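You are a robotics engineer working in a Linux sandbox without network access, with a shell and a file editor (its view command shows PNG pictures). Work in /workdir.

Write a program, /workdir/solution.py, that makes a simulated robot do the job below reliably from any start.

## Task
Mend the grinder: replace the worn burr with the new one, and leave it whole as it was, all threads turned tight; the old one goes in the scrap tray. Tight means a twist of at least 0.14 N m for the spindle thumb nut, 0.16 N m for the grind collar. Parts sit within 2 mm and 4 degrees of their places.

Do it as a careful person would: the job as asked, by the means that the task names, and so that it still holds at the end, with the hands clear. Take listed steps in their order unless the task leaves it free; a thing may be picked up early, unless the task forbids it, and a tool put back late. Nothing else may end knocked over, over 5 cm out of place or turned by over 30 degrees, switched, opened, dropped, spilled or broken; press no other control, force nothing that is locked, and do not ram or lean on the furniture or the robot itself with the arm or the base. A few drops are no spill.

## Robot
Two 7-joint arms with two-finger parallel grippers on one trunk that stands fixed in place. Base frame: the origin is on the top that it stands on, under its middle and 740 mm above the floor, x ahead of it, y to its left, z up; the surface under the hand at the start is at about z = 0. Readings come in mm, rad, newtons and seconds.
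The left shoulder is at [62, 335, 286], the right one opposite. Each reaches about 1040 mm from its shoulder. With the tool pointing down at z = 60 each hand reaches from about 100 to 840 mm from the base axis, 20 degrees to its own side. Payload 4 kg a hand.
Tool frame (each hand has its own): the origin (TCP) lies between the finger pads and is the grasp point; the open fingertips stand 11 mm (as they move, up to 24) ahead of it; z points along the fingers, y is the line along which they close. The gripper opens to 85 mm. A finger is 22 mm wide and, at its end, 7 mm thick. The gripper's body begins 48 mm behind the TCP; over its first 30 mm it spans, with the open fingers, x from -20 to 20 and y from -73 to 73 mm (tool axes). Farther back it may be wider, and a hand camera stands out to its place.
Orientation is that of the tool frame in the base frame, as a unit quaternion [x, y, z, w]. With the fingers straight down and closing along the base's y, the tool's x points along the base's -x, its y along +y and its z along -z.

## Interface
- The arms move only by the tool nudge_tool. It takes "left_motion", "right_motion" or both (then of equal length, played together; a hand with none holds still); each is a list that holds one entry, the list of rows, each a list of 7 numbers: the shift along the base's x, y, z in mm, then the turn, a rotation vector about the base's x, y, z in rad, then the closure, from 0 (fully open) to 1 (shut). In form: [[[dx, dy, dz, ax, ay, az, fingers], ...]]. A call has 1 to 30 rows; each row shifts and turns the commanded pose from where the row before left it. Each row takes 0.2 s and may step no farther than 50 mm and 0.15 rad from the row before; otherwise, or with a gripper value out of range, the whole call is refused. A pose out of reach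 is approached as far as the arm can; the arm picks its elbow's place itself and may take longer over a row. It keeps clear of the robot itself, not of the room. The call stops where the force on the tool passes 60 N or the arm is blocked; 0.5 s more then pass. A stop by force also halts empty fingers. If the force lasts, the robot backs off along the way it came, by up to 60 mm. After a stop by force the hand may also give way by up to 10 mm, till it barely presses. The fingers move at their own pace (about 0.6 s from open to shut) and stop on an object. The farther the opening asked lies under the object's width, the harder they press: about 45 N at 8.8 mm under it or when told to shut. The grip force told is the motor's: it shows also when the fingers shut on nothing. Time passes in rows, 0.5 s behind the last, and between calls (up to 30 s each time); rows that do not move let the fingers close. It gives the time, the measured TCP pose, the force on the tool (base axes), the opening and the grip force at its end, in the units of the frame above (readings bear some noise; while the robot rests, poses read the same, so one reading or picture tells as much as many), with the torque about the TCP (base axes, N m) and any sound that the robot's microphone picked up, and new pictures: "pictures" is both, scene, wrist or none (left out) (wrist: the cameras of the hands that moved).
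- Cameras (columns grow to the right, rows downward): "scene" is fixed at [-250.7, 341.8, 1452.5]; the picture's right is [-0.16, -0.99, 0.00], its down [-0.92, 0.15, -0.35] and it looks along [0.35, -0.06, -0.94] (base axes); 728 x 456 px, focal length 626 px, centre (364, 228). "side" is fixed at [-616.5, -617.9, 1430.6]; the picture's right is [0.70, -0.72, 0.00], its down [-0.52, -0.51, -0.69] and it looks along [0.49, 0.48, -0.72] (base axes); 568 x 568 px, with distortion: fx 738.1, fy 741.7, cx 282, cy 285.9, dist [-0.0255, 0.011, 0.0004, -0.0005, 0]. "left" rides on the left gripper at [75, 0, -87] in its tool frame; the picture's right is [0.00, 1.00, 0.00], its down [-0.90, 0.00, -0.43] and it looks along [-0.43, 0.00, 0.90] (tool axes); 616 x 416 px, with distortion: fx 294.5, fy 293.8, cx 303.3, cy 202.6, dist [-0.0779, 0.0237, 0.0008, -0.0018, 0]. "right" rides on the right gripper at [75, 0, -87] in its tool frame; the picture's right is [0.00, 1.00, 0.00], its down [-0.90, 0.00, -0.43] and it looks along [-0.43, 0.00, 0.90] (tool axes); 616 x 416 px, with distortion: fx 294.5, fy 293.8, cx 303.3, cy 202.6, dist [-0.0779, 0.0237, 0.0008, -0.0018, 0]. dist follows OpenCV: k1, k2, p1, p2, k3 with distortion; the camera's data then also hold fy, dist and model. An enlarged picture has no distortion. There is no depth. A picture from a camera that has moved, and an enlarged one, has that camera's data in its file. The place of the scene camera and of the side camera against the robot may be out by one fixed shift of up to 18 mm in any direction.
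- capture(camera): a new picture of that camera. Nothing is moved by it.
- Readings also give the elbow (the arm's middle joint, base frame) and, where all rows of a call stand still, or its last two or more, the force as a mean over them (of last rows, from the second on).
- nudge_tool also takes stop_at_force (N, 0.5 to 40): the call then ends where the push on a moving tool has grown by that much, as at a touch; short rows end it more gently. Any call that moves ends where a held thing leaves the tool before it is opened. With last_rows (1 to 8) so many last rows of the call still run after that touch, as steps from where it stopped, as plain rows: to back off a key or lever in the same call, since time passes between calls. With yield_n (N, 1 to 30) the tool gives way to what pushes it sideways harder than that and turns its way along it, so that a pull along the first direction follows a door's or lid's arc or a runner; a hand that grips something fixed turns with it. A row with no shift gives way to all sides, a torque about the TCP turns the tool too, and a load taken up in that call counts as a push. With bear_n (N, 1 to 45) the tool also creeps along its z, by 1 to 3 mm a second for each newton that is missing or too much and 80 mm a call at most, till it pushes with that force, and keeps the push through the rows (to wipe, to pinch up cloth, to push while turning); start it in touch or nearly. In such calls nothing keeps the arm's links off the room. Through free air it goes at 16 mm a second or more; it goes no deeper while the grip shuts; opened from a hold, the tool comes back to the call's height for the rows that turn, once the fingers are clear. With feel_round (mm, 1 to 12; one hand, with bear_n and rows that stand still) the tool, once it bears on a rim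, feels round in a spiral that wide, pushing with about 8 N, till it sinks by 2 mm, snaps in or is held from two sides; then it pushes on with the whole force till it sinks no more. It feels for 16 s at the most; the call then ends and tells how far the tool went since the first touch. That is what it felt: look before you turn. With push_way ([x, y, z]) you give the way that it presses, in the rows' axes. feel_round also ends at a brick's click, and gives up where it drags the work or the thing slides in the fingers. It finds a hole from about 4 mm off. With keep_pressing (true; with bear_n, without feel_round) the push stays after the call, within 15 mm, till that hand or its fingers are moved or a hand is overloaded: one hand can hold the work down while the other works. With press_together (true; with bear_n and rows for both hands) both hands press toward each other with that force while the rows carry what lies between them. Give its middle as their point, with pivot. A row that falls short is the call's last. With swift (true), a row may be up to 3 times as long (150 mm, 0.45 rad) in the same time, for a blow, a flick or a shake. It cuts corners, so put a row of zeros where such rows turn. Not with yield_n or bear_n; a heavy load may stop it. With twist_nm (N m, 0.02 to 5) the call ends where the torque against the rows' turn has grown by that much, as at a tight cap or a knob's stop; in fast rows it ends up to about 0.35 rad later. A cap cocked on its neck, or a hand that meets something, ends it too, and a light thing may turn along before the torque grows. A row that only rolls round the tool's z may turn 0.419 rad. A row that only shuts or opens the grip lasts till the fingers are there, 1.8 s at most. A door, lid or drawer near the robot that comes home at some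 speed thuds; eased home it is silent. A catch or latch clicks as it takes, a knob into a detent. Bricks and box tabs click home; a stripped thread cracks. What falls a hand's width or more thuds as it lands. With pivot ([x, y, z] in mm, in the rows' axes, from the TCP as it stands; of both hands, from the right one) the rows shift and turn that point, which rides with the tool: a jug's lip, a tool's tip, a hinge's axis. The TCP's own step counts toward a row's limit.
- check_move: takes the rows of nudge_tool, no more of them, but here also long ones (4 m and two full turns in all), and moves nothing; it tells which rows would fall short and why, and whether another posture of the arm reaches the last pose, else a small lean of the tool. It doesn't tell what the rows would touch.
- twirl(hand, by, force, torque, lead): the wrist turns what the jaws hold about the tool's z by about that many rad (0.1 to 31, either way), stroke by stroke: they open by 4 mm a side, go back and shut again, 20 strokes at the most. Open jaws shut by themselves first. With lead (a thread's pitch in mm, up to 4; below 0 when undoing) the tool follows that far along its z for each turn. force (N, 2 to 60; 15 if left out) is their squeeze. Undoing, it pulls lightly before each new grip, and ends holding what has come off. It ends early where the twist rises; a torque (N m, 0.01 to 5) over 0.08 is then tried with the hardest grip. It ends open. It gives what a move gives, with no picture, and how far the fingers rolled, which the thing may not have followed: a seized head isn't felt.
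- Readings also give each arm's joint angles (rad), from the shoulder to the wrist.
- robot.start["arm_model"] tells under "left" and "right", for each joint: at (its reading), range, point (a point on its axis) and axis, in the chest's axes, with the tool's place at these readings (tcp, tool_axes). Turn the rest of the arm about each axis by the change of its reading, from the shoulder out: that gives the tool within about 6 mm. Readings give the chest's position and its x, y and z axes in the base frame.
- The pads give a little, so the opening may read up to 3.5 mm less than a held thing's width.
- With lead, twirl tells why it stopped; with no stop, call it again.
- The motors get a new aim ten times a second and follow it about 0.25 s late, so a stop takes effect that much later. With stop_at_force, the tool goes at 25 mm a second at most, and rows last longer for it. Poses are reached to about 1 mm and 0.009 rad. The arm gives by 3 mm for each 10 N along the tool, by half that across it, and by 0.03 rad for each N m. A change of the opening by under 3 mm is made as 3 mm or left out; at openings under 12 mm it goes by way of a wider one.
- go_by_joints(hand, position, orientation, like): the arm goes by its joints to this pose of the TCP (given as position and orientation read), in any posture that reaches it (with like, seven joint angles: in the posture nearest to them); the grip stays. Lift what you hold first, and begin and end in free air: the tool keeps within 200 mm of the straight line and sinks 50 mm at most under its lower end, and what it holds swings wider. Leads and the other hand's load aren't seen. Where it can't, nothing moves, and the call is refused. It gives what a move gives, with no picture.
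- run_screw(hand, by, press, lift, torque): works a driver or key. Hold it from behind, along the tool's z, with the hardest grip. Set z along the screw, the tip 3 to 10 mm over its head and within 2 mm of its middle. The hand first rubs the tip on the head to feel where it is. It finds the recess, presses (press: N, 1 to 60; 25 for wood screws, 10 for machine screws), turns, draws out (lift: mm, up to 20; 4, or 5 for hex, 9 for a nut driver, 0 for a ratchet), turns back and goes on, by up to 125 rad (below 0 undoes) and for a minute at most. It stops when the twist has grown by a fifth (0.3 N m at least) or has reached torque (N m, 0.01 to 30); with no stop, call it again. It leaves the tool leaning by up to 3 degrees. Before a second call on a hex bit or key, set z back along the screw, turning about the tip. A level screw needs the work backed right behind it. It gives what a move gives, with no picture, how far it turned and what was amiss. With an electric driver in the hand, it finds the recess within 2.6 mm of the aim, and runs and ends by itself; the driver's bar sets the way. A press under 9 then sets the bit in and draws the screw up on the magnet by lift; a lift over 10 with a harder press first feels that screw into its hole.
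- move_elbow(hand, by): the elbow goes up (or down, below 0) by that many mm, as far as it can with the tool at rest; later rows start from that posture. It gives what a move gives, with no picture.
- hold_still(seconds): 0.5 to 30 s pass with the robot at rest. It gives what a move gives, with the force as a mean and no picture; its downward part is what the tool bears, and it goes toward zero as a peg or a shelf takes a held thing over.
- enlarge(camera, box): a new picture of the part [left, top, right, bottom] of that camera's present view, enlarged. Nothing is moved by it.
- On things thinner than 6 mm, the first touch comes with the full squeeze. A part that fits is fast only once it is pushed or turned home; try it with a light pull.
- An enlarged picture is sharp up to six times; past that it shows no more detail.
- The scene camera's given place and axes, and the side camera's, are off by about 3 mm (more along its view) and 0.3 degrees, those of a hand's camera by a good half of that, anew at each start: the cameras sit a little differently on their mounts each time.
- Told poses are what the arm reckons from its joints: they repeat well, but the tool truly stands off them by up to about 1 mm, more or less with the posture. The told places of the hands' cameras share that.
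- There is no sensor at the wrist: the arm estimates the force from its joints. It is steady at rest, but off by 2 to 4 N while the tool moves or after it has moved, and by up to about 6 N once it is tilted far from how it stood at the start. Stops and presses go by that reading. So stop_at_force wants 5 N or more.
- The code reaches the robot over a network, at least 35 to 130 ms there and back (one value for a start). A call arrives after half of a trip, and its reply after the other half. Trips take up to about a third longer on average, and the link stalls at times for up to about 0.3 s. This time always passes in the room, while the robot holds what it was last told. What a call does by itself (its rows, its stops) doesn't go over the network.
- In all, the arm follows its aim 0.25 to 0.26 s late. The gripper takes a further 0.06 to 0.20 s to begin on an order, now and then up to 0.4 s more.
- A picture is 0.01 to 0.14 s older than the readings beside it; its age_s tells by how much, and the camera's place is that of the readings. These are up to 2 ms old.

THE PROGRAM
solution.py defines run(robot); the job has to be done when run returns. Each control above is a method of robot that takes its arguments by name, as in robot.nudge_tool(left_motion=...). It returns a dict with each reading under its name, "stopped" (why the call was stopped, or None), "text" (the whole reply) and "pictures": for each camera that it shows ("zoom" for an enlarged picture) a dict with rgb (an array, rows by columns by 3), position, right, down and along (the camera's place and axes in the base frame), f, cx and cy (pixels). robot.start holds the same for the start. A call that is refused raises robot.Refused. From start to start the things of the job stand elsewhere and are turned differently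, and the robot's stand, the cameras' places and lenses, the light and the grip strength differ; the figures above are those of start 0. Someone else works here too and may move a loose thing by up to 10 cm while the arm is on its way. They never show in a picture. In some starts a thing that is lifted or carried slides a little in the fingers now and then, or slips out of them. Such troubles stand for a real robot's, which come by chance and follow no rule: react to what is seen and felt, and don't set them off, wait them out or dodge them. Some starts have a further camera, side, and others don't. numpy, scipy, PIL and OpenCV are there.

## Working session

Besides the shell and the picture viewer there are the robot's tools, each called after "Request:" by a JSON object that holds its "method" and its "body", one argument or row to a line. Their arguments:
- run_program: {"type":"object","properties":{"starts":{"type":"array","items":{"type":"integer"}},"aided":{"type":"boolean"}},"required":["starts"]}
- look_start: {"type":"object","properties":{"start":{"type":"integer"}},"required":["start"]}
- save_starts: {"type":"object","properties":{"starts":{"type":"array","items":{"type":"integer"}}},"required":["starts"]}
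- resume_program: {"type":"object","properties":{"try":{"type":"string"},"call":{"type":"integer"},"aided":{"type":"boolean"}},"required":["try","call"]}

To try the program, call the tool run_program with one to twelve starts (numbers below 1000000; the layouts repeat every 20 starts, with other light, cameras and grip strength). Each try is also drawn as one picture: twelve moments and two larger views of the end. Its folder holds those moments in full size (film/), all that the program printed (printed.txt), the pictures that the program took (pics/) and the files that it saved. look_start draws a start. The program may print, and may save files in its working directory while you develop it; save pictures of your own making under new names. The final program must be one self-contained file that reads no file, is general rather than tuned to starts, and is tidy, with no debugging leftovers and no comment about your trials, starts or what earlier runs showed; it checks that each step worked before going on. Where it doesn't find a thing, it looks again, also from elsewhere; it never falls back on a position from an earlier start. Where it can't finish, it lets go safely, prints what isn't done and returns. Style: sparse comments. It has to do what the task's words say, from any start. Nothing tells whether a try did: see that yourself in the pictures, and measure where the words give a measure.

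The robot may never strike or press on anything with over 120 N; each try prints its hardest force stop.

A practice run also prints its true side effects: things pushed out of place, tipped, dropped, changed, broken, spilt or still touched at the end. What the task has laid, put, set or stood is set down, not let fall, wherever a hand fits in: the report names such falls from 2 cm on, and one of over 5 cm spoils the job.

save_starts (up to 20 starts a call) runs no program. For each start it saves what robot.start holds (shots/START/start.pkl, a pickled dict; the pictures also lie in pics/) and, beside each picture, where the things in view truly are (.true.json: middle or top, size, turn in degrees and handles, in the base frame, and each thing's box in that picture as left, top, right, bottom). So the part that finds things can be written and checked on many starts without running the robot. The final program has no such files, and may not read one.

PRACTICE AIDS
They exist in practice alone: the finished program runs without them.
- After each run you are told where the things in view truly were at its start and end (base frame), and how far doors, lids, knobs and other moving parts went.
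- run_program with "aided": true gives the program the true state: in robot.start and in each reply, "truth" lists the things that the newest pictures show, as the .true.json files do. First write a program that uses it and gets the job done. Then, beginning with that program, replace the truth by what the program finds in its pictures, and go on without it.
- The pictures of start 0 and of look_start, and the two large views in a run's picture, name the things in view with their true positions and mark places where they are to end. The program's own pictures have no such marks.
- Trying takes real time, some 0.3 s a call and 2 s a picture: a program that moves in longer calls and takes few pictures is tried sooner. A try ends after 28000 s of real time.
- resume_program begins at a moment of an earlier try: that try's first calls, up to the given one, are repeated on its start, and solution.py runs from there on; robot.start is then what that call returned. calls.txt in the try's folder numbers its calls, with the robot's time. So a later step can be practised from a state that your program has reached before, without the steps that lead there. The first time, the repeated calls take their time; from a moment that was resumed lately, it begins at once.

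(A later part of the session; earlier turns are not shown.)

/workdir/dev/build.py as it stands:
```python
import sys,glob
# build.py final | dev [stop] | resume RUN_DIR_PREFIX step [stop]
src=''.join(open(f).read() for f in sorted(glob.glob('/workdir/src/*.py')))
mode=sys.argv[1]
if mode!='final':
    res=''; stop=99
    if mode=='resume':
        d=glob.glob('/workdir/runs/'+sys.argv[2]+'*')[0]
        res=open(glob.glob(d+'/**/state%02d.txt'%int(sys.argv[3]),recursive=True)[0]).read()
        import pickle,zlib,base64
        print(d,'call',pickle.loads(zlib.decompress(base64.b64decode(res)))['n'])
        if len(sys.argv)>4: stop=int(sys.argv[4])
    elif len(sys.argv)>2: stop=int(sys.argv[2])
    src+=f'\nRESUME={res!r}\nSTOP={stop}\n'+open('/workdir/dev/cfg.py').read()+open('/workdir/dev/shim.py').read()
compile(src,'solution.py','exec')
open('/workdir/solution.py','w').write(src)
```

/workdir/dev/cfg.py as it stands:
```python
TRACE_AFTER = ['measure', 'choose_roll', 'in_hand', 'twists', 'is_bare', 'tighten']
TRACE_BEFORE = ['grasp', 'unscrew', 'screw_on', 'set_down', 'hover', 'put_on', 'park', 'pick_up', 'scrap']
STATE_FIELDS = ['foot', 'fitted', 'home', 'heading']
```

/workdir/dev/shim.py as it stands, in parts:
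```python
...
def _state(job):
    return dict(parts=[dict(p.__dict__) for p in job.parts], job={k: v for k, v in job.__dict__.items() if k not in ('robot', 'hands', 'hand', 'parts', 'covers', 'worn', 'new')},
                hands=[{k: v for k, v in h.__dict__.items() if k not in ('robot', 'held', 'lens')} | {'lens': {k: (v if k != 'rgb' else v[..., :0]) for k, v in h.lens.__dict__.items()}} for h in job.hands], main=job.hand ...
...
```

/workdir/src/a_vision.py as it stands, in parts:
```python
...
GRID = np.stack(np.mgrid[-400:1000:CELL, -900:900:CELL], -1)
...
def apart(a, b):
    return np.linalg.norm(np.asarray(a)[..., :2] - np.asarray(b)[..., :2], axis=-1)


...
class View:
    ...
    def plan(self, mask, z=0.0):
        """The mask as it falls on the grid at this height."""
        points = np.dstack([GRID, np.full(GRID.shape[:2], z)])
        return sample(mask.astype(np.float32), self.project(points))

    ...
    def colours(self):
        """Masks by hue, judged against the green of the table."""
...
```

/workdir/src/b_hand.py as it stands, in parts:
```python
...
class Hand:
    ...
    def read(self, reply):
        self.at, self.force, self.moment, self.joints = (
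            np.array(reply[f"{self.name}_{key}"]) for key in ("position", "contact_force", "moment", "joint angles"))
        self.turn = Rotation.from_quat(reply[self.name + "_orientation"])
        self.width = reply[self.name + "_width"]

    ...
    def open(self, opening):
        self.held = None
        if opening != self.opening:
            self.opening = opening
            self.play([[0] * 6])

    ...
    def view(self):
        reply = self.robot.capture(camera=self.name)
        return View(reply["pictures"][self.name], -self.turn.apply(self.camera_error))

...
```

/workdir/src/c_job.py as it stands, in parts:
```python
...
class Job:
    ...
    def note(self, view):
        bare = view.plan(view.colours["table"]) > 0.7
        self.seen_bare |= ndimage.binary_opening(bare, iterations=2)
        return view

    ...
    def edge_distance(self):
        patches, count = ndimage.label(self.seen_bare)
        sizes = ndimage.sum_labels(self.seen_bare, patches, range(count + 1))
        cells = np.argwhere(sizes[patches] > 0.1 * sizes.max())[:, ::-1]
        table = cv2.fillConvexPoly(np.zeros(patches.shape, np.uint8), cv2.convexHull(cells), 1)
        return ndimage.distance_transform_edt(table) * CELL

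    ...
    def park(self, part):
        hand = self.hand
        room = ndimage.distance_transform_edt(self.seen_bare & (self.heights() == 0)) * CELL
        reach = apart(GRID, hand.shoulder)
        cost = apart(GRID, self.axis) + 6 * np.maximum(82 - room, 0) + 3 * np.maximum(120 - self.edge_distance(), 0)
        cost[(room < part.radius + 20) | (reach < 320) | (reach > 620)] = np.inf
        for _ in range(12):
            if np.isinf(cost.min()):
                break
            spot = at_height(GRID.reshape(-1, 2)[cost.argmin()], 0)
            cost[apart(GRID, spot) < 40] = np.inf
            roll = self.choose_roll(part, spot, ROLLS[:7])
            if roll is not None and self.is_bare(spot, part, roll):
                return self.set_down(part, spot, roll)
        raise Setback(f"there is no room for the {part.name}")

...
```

View /workdir/v/m.png

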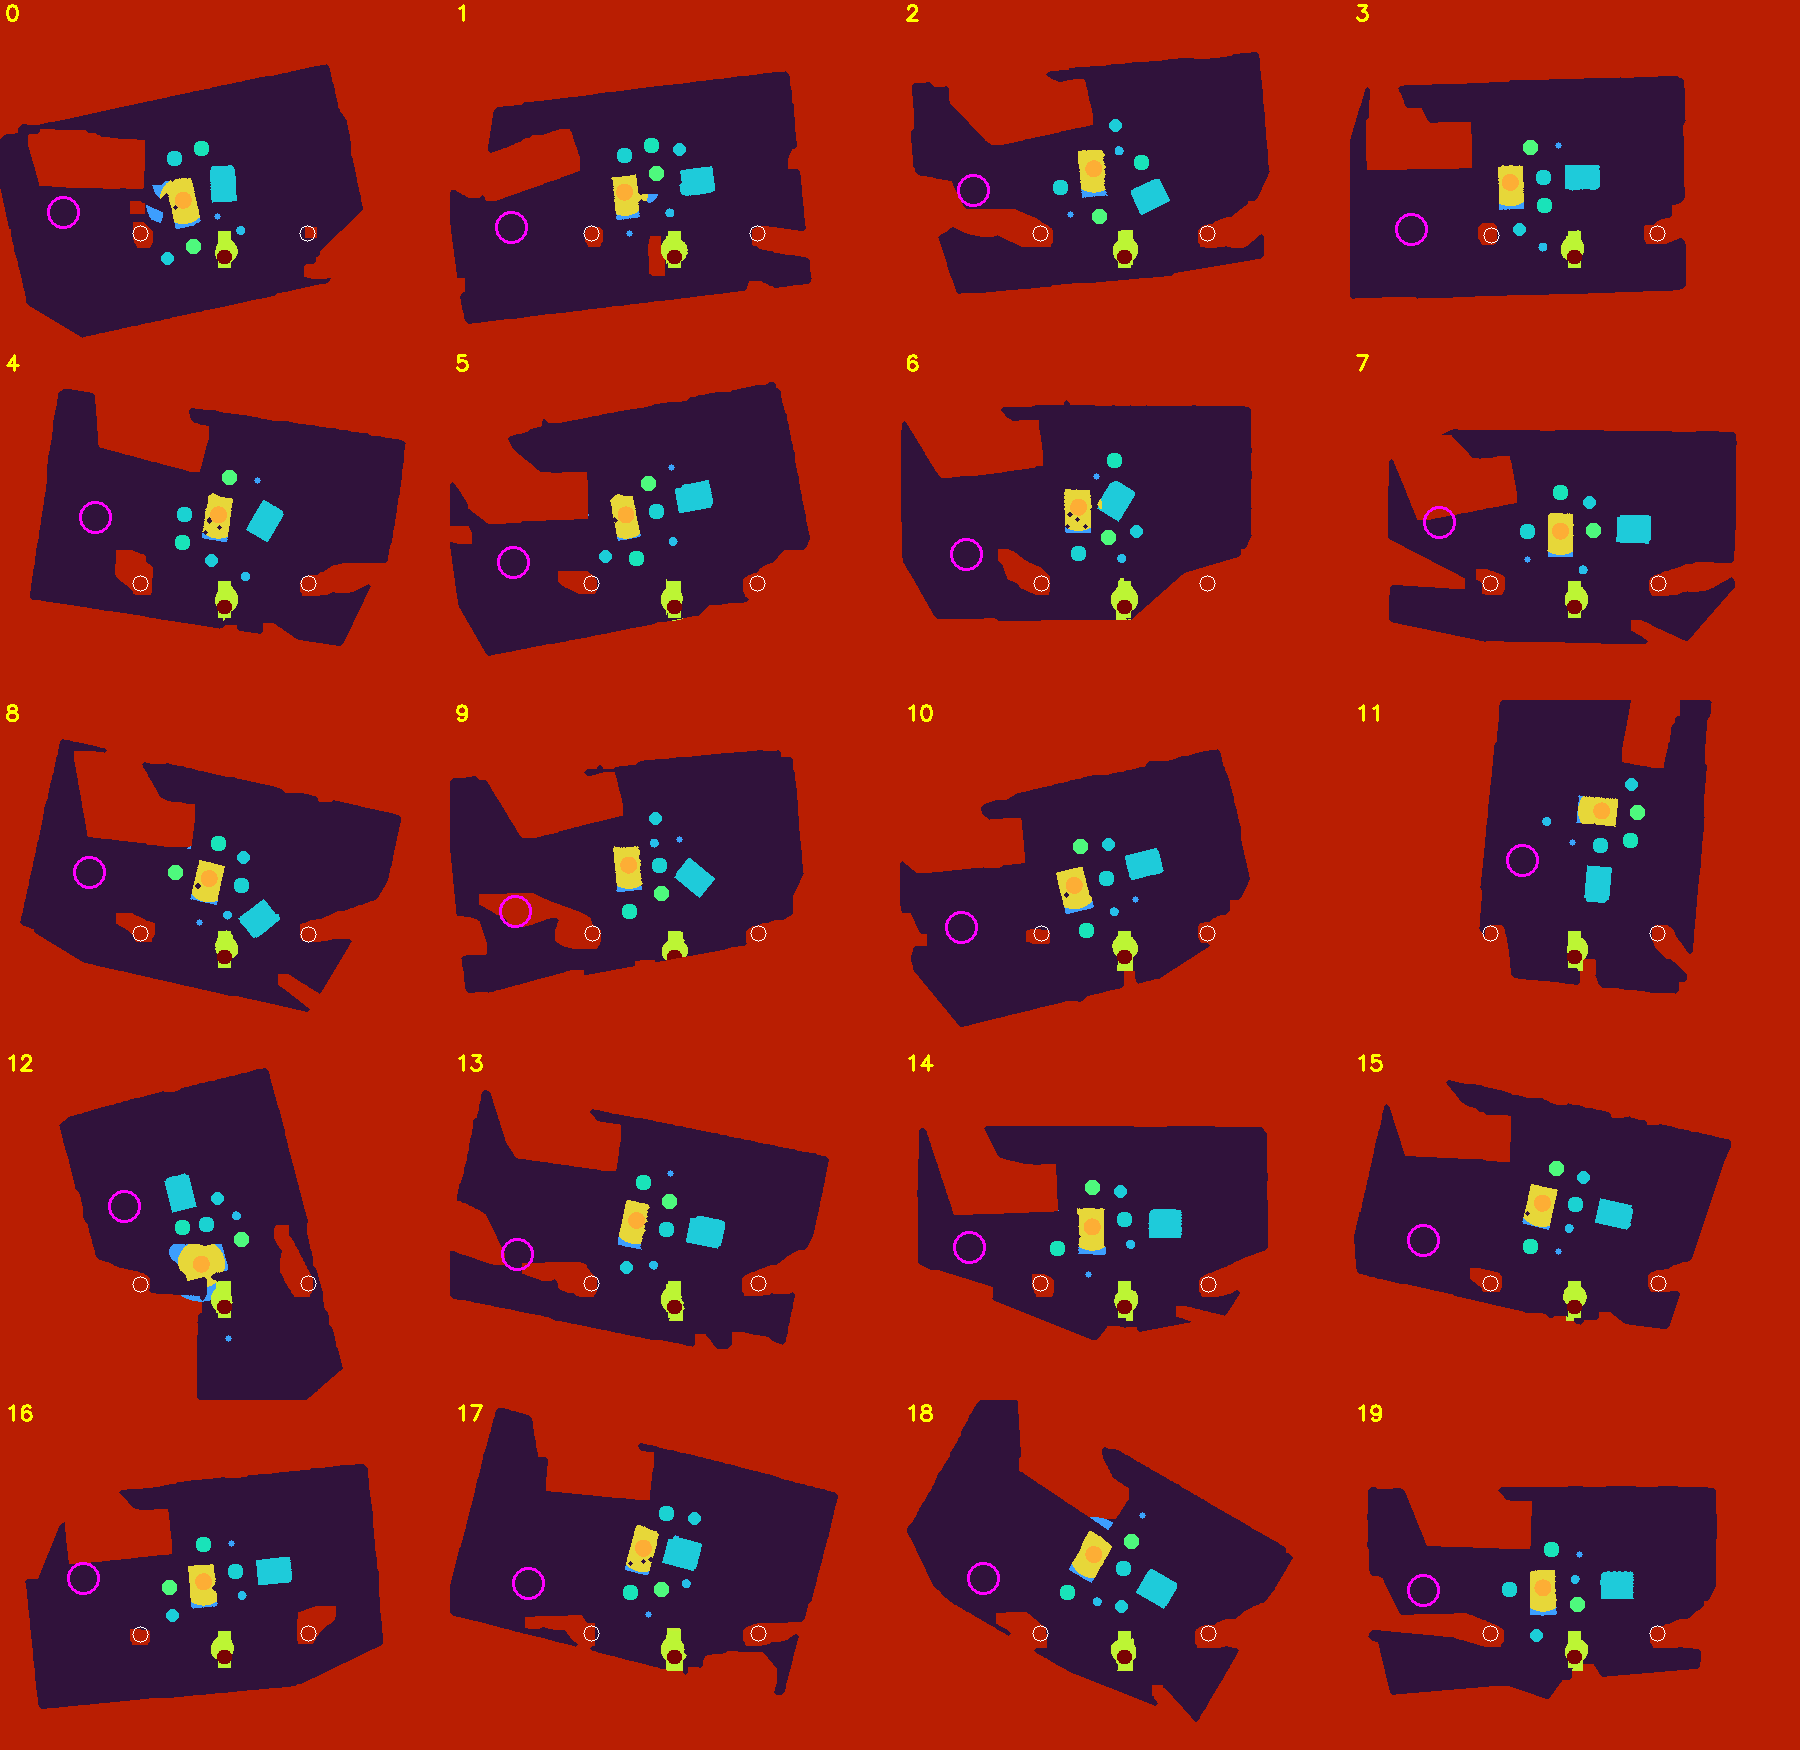

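```bash
cd /workdir; python3 - <<'E'
s=open('src/c_job.py').read()
s=s.replace('''        bare = view.plan(view.colours["table"]) > 0.7
        self.seen_bare |= ndimage.binary_opening(bare, iterations=2)
''','''        """Adds to the map. The places of the high, fixed cameras are less sure."""
        bare = ndimage.binary_opening(view.plan(view.colours["table"]) > 0.7, iterations=2)
        self.seen_bare |= ndimage.binary_erosion(bare, iterations=5) if view.origin[2] > 750 else bare
''')
s=s.replace('''        cost = apart(GRID, self.axis) + 6 * np.maximum(82 - room, 0) + 3 * np.maximum(120 - self.edge_distance(), 0)
''','''        cost = (apart(GRID, self.axis) + np.abs(reach - 440) + 5 * np.maximum(90 - room, 0)
                + 3 * np.maximum(140 - self.edge_distance(), 0) + 3 * np.maximum(220 - apart(GRID, [0, 0]), 0))
''')
open('src/c_job.py','w').write(s)
E
python3 dev/t_map.py | sed 's/np.float64//g'; python3 dev/build.py dev 3
```

```text
0 right [148.   643.14 500.  ] [(0.0), (0.0), (0.0), (0.0), (0.0)] burr roll None 1.9
1 right [ 87.94 650.2  500.  ] [(0.0), (0.0), (0.0), (0.0), (0.0)] burr roll 0.4 2.1
2 right [235.1  604.17 500.  ] [(-0.8), (0.0), (-0.4), (0.0), (0.0)] burr roll None 1.9
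3 right [ 79.04 653.2  500.  ] [(-0.8), (0.0), (0.0), (0.0), (1.2)] burr roll None 2.2
4 right [327.31 514.99 500.  ] [(0.0), (0.0), (0.0), (0.0), (-0.4)] burr roll None 2.0
5 right [149.4  642.14 500.  ] [(-0.4), (0.0), (0.0), (0.4), (0.0)] burr roll 0.0 2.3
6 right [181.05 630.05 500.  ] [(0.0), (0.8), (0.0), (0.0), (0.0)] burr roll 0.0 2.1
7 right [306.75 541.15 500.  ] [(0.0), (-0.4), (0.0), (0.0), (0.0)] burr roll None 2.0
8 right [307.95 540.45 500.  ] [(0.0), (-0.4), (0.0), (-0.8), (0.0)] burr roll None 2.0
9 right [150.7  636.54 500.  ] [(-0.4), (0.4), (0.0), (-0.4), (0.0)] burr roll None 1.9
10 right [ 87.34 651.8  500.  ] [(-0.4), (0.0), (0.0), (-0.8), (0.0)] burr roll 0.4 2.2
11 right [357.74 209.79 500.  ] [(0.0), (0.4), (0.0), (0.0), (0.0)] burr roll 0.0 2.0
12 right [373.22 398.97 500.  ] [(0.0), (0.0), (0.0), (-0.8), (0.4)] burr roll 0.0 2.1
13 right [181.25 629.15 500.  ] [(0.0), (0.0), (0.0), (-0.4), (-0.8)] burr roll 0.0 2.8
14 right [236.1  603.57 500.  ] [(0.0), (0.0), (0.0), (0.0), (-0.4)] burr roll 0.0 2.3
15 right [236.2  603.47 500.  ] [(-0.4), (0.0), (0.0), (0.0), (0.0)] burr roll -1.2 2.0
16 right [283.95 564.85 500.  ] [(0.0), (0.0), (0.0), (0.0), (-0.4)] burr roll -0.4 2.0
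17 right [263.12 584.06 500.  ] [(0.0), (0.0), (0.0), (0.0), (0.8)] burr roll 0.0 2.3
18 right [307.35 540.85 500.  ] [(0.0), (0.8), (0.0), (0.0), (-0.8)] burr roll 0.0 2.3
19 right [235.1  604.17 500.  ] [(0.0), (-0.4), (0.0), (0.0), (-0.8)] burr roll -0.4 2.2
```

Request:
{"method": "run_program", "body": {
  "starts": [34],
  "aided": true
}}

```text
start 34: the program ran to its end; ended at 0 s after 0 calls; force stops 0; side effects: none; picture: runs/016_start34/film.png
truly, at the start (base frame, mm): new burr middle [226.0, -18.0, 11.0], turned -80.0 degrees; amber bean hopper middle [294.0, 134.0, 179.0], turned -90.0 degrees; timber hopper lid middle [294.0, 134.0, 215.0], turned -90.0 degrees; grind collar middle [294.0, 134.0, 139.0], turned -90.0 degrees; decaf scrap top [303.0, -156.0, 4.0], turned -90.0 degrees; decaf grinder body middle [272.0, 134.0, 79.0], turned -90.0 degrees; scrap tray middle [303.0, -156.0, 13.0], turned -90.0 degrees
truly, at the end (base frame, mm): new burr middle [226.0, -18.0, 11.0], turned -80.0 degrees; amber bean hopper middle [294.0, 134.0, 179.0], turned -90.0 degrees; timber hopper lid middle [294.0, 134.0, 215.0], turned -90.0 degrees; grind collar middle [294.0, 134.0, 139.0], turned -90.0 degrees; decaf scrap top [303.0, -156.0, 4.0], turned -90.0 degrees; decaf grinder body middle [272.0, 134.0, 79.0], turned -90.0 degrees; scrap tray middle [303.0, -156.0, 13.0], turned -90.0 degrees
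        TRUTH new burr [226.0, -18.0, 11.0] 0 -80.0
        TRUTH hopper [294.0, 134.0, 179.0] 0 -90.0
        TRUTH lid [294.0, 134.0, 215.0] 0 -90.0
        TRUTH collar [294.0, 134.0, 139.0] 0 -90.0
        TRUTH body [272.0, 134.0, 79.0] 0 -90.0
        TRUTH tray [303.0, -156.0, 13.0] 0 -90.0
STEP 0 find the grinder call 0 t 0 cpu 0.5
Traceback (most recent call last):
  File "solution.py", line 913, in run
    job.mend(first)
    ~~~~~~~~^^^^^^^
  File "solution.py", line 813, in mend
    while steps and self.attempt(*steps[0][1:]):
                    ~~~~~~~~~~~~^^^^^^^^^^^^^^^
  File "solution.py", line 905, in wrapped
    open(f'state{count[0]:02d}.txt', 'w').write(base64.b64encode(zlib.compress(pickle.dumps(dict(_state(job), step=count[0])))).decode())
                                                                               ~~~~~~~~~~~~^^^^^^^^^^^^^^^^^^^^^^^^^^^^^^^^^^
AttributeError: Can't get local object 'run.<locals>.wrapped'

END call 0 t 0 cpu 0.5
```

```bash
cd /workdir; sed -i "s/if k not in ('robot', 'hands',/if k not in ('attempt', 'robot', 'hands',/" dev/shim.py; python3 dev/build.py dev 4
```

```text
(no output)
```

Request:
{"method": "run_program", "body": {
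  "starts": [34],
  "aided": true
}}

```text
start 34: the program ran to its end; ended at 184 s after 139 calls; force stops 0; side effects: none; picture: runs/017_start34/film.png
truly, at the start (base frame, mm): new burr middle [226.0, -18.0, 11.0], turned -80.0 degrees; amber bean hopper middle [294.0, 134.0, 179.0], turned -90.0 degrees; timber hopper lid middle [294.0, 134.0, 215.0], turned -90.0 degrees; grind collar middle [294.0, 134.0, 139.0], turned -90.0 degrees; decaf scrap top [303.0, -156.0, 4.0], turned -90.0 degrees; decaf grinder body middle [272.0, 134.0, 79.0], turned -90.0 degrees; scrap tray middle [303.0, -156.0, 13.0], turned -90.0 degrees
truly, at the end (base frame, mm): new burr middle [226.0, -18.0, 11.0], turned -80.0 degrees; outer burr ring middle [294.0, 134.0, 137.0], turned -90.0 degrees; amber bean hopper middle [439.0, -72.0, 28.0], turned -120.0 degrees; timber hopper lid middle [344.0, 4.0, 14.0], turned -103.0 degrees; spindle thumb nut middle [294.0, 134.0, 155.0], turned -90.0 degrees; grind collar middle [113.0, 188.0, 18.0], turned -80.0 degrees; worn burr middle [294.0, 134.0, 137.0], turned -90.0 degrees; decaf scrap top [303.0, -156.0, 4.0], turned -90.0 degrees; decaf grinder body middle [272.0, 134.0, 79.0], turned -90.0 degrees; scrap tray middle [303.0, -156.0, 13.0], turned -90.0 degrees; grinder leaflet middle [440.0, 476.0, 133.0], turned -88.0 degrees
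 -1.6] Mz -0.06 q7 0.948 
        TRUTH collar [295.0, 134.0, 146.0] 0 -12.0
    #127 t169.1 r n2 d[0. 0. 3.] a0.00 o45  -> [295.0, 133.9, 157.0] w 58.8 g 44.0 F [-0.3, -0.3, -1.5] Mz -0.16 q7 0.946 
        TRUTH collar [295.0, 134.0, 148.0] 0 -12.0
    #128 t170.0 r n2 d[0. 0. 8.] a0.00 o45 {'stop_at_force': 40} -> [294.9, 133.9, 165.1] w 58.8 g 43.4 F [-0.8, -0.1, -2.6] Mz -0.18 q7 0.955 
        TRUTH collar [295.0, 134.0, 156.0] 0 -12.0
    #129 t171.1 r n3 d[ 0.   0.  19.9] a-0.00 o45  -> [294.9, 134.2, 185.5] w 58.8 g 43.4 F [-0.5, -0.9, -3.3] Mz -0.17 q7 0.974 
        TRUTH collar [295.0, 134.0, 176.0] 0 -12.0
  > park (collar)
    #130 check every row is in reach
  < choose_roll (collar [112. 188.   0.] [ 0.  -0.4  0.4 -0.8  0.8 -1.2  1.2]) = 0.00
    #131 t172.6 r n3 d[ 0.   0.  16.7] a-0.00 o45  -> [294.7, 133.8, 202.0] w 58.8 g 43.7 F [0.0, -0.5, -3.4] Mz -0.14 q7 0.991 
        TRUTH collar [295.0, 134.0, 193.0] 0 -12.0
    #132 t175.3 r n11 d[-186.9    9.4    0.2] a-1.18 o45  -> [107.2, 143.1, 202.2] w 58.8 g 43.8 F [1.5, -0.1, -1.1] Mz -0.07 q7 -0.414 
        TRUTH collar [107.0, 143.0, 193.0] 0 -80.0
    #133 t176.7 r n4 d[  0.6   0.1 -40.2] a-0.00 o45  -> [108.4, 143.1, 161.6] w 58.8 g 43.6 F [-0.2, -0.7, 1.7] Mz 0.07 q7 -0.443 
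        TRUTH collar [108.0, 143.0, 153.0] 0 -80.0
    #134 t176.7 capture {'camera': 'right'}
  < is_bare ([112. 188.   0.] collar 0.00) = True
  > set_down (collar [112. 188.   0.] 0.00)
    #135 t178.2 r n4 d[ 3.6 44.9  0. ] a-0.00 o45  -> [111.6, 188.8, 161.6] w 58.8 g 43.5 F [-0.6, -2.8, -1.6] Mz 0.01 q7 -0.426 
        TRUTH collar [112.0, 189.0, 153.0] 1 -80.0
    #136 t179.9 r n6 d[   0.4   -0.8 -118.6] a0.00 o45  -> [112.6, 187.3, 43.1] w 58.8 g 44.0 F [0.5, -0.3, -0.3] Mz 0.0 q7 -0.51 
        TRUTH collar [113.0, 188.0, 34.0] 1 -80.0
    #137 t182.0 r n10 d[  0.    0.  -28.1] a0.00 o45 {'stop_at_force': 6} -> [112.7, 187.9, 27.2] w 58.8 g 43.7 F [-0.2, -0.7, 2.3] Mz 0.13 q7 -0.532 ["stopped in row 8 (right hand): the force on the tool changed by as much as was asked; the commanded pose now lies on the row's line, as far along as t"]
        TRUTH collar [113.0, 188.0, 18.0] 1 -80.0
    #138 t183.1 r n1 d[0. 0. 0.] a0.00 o76  -> [112.7, 187.9, 27.2] w 76.0 g 0.0 F [0.0, -0.8, 2.2] Mz 0.13 q7 -0.532 
    #139 t184.5 r n4 d[-0.  -0.  48.8] a0.00 o76  -> [111.9, 187.8, 76.8] w 76.0 g 0.1 F [-0.4, -0.3, -1.0] Mz -0.17 q7 -0.489 
STEP 4 take off the ring call 139 t 184.5 cpu 5.1
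END call 139 t 184.5 cpu 5.1
```

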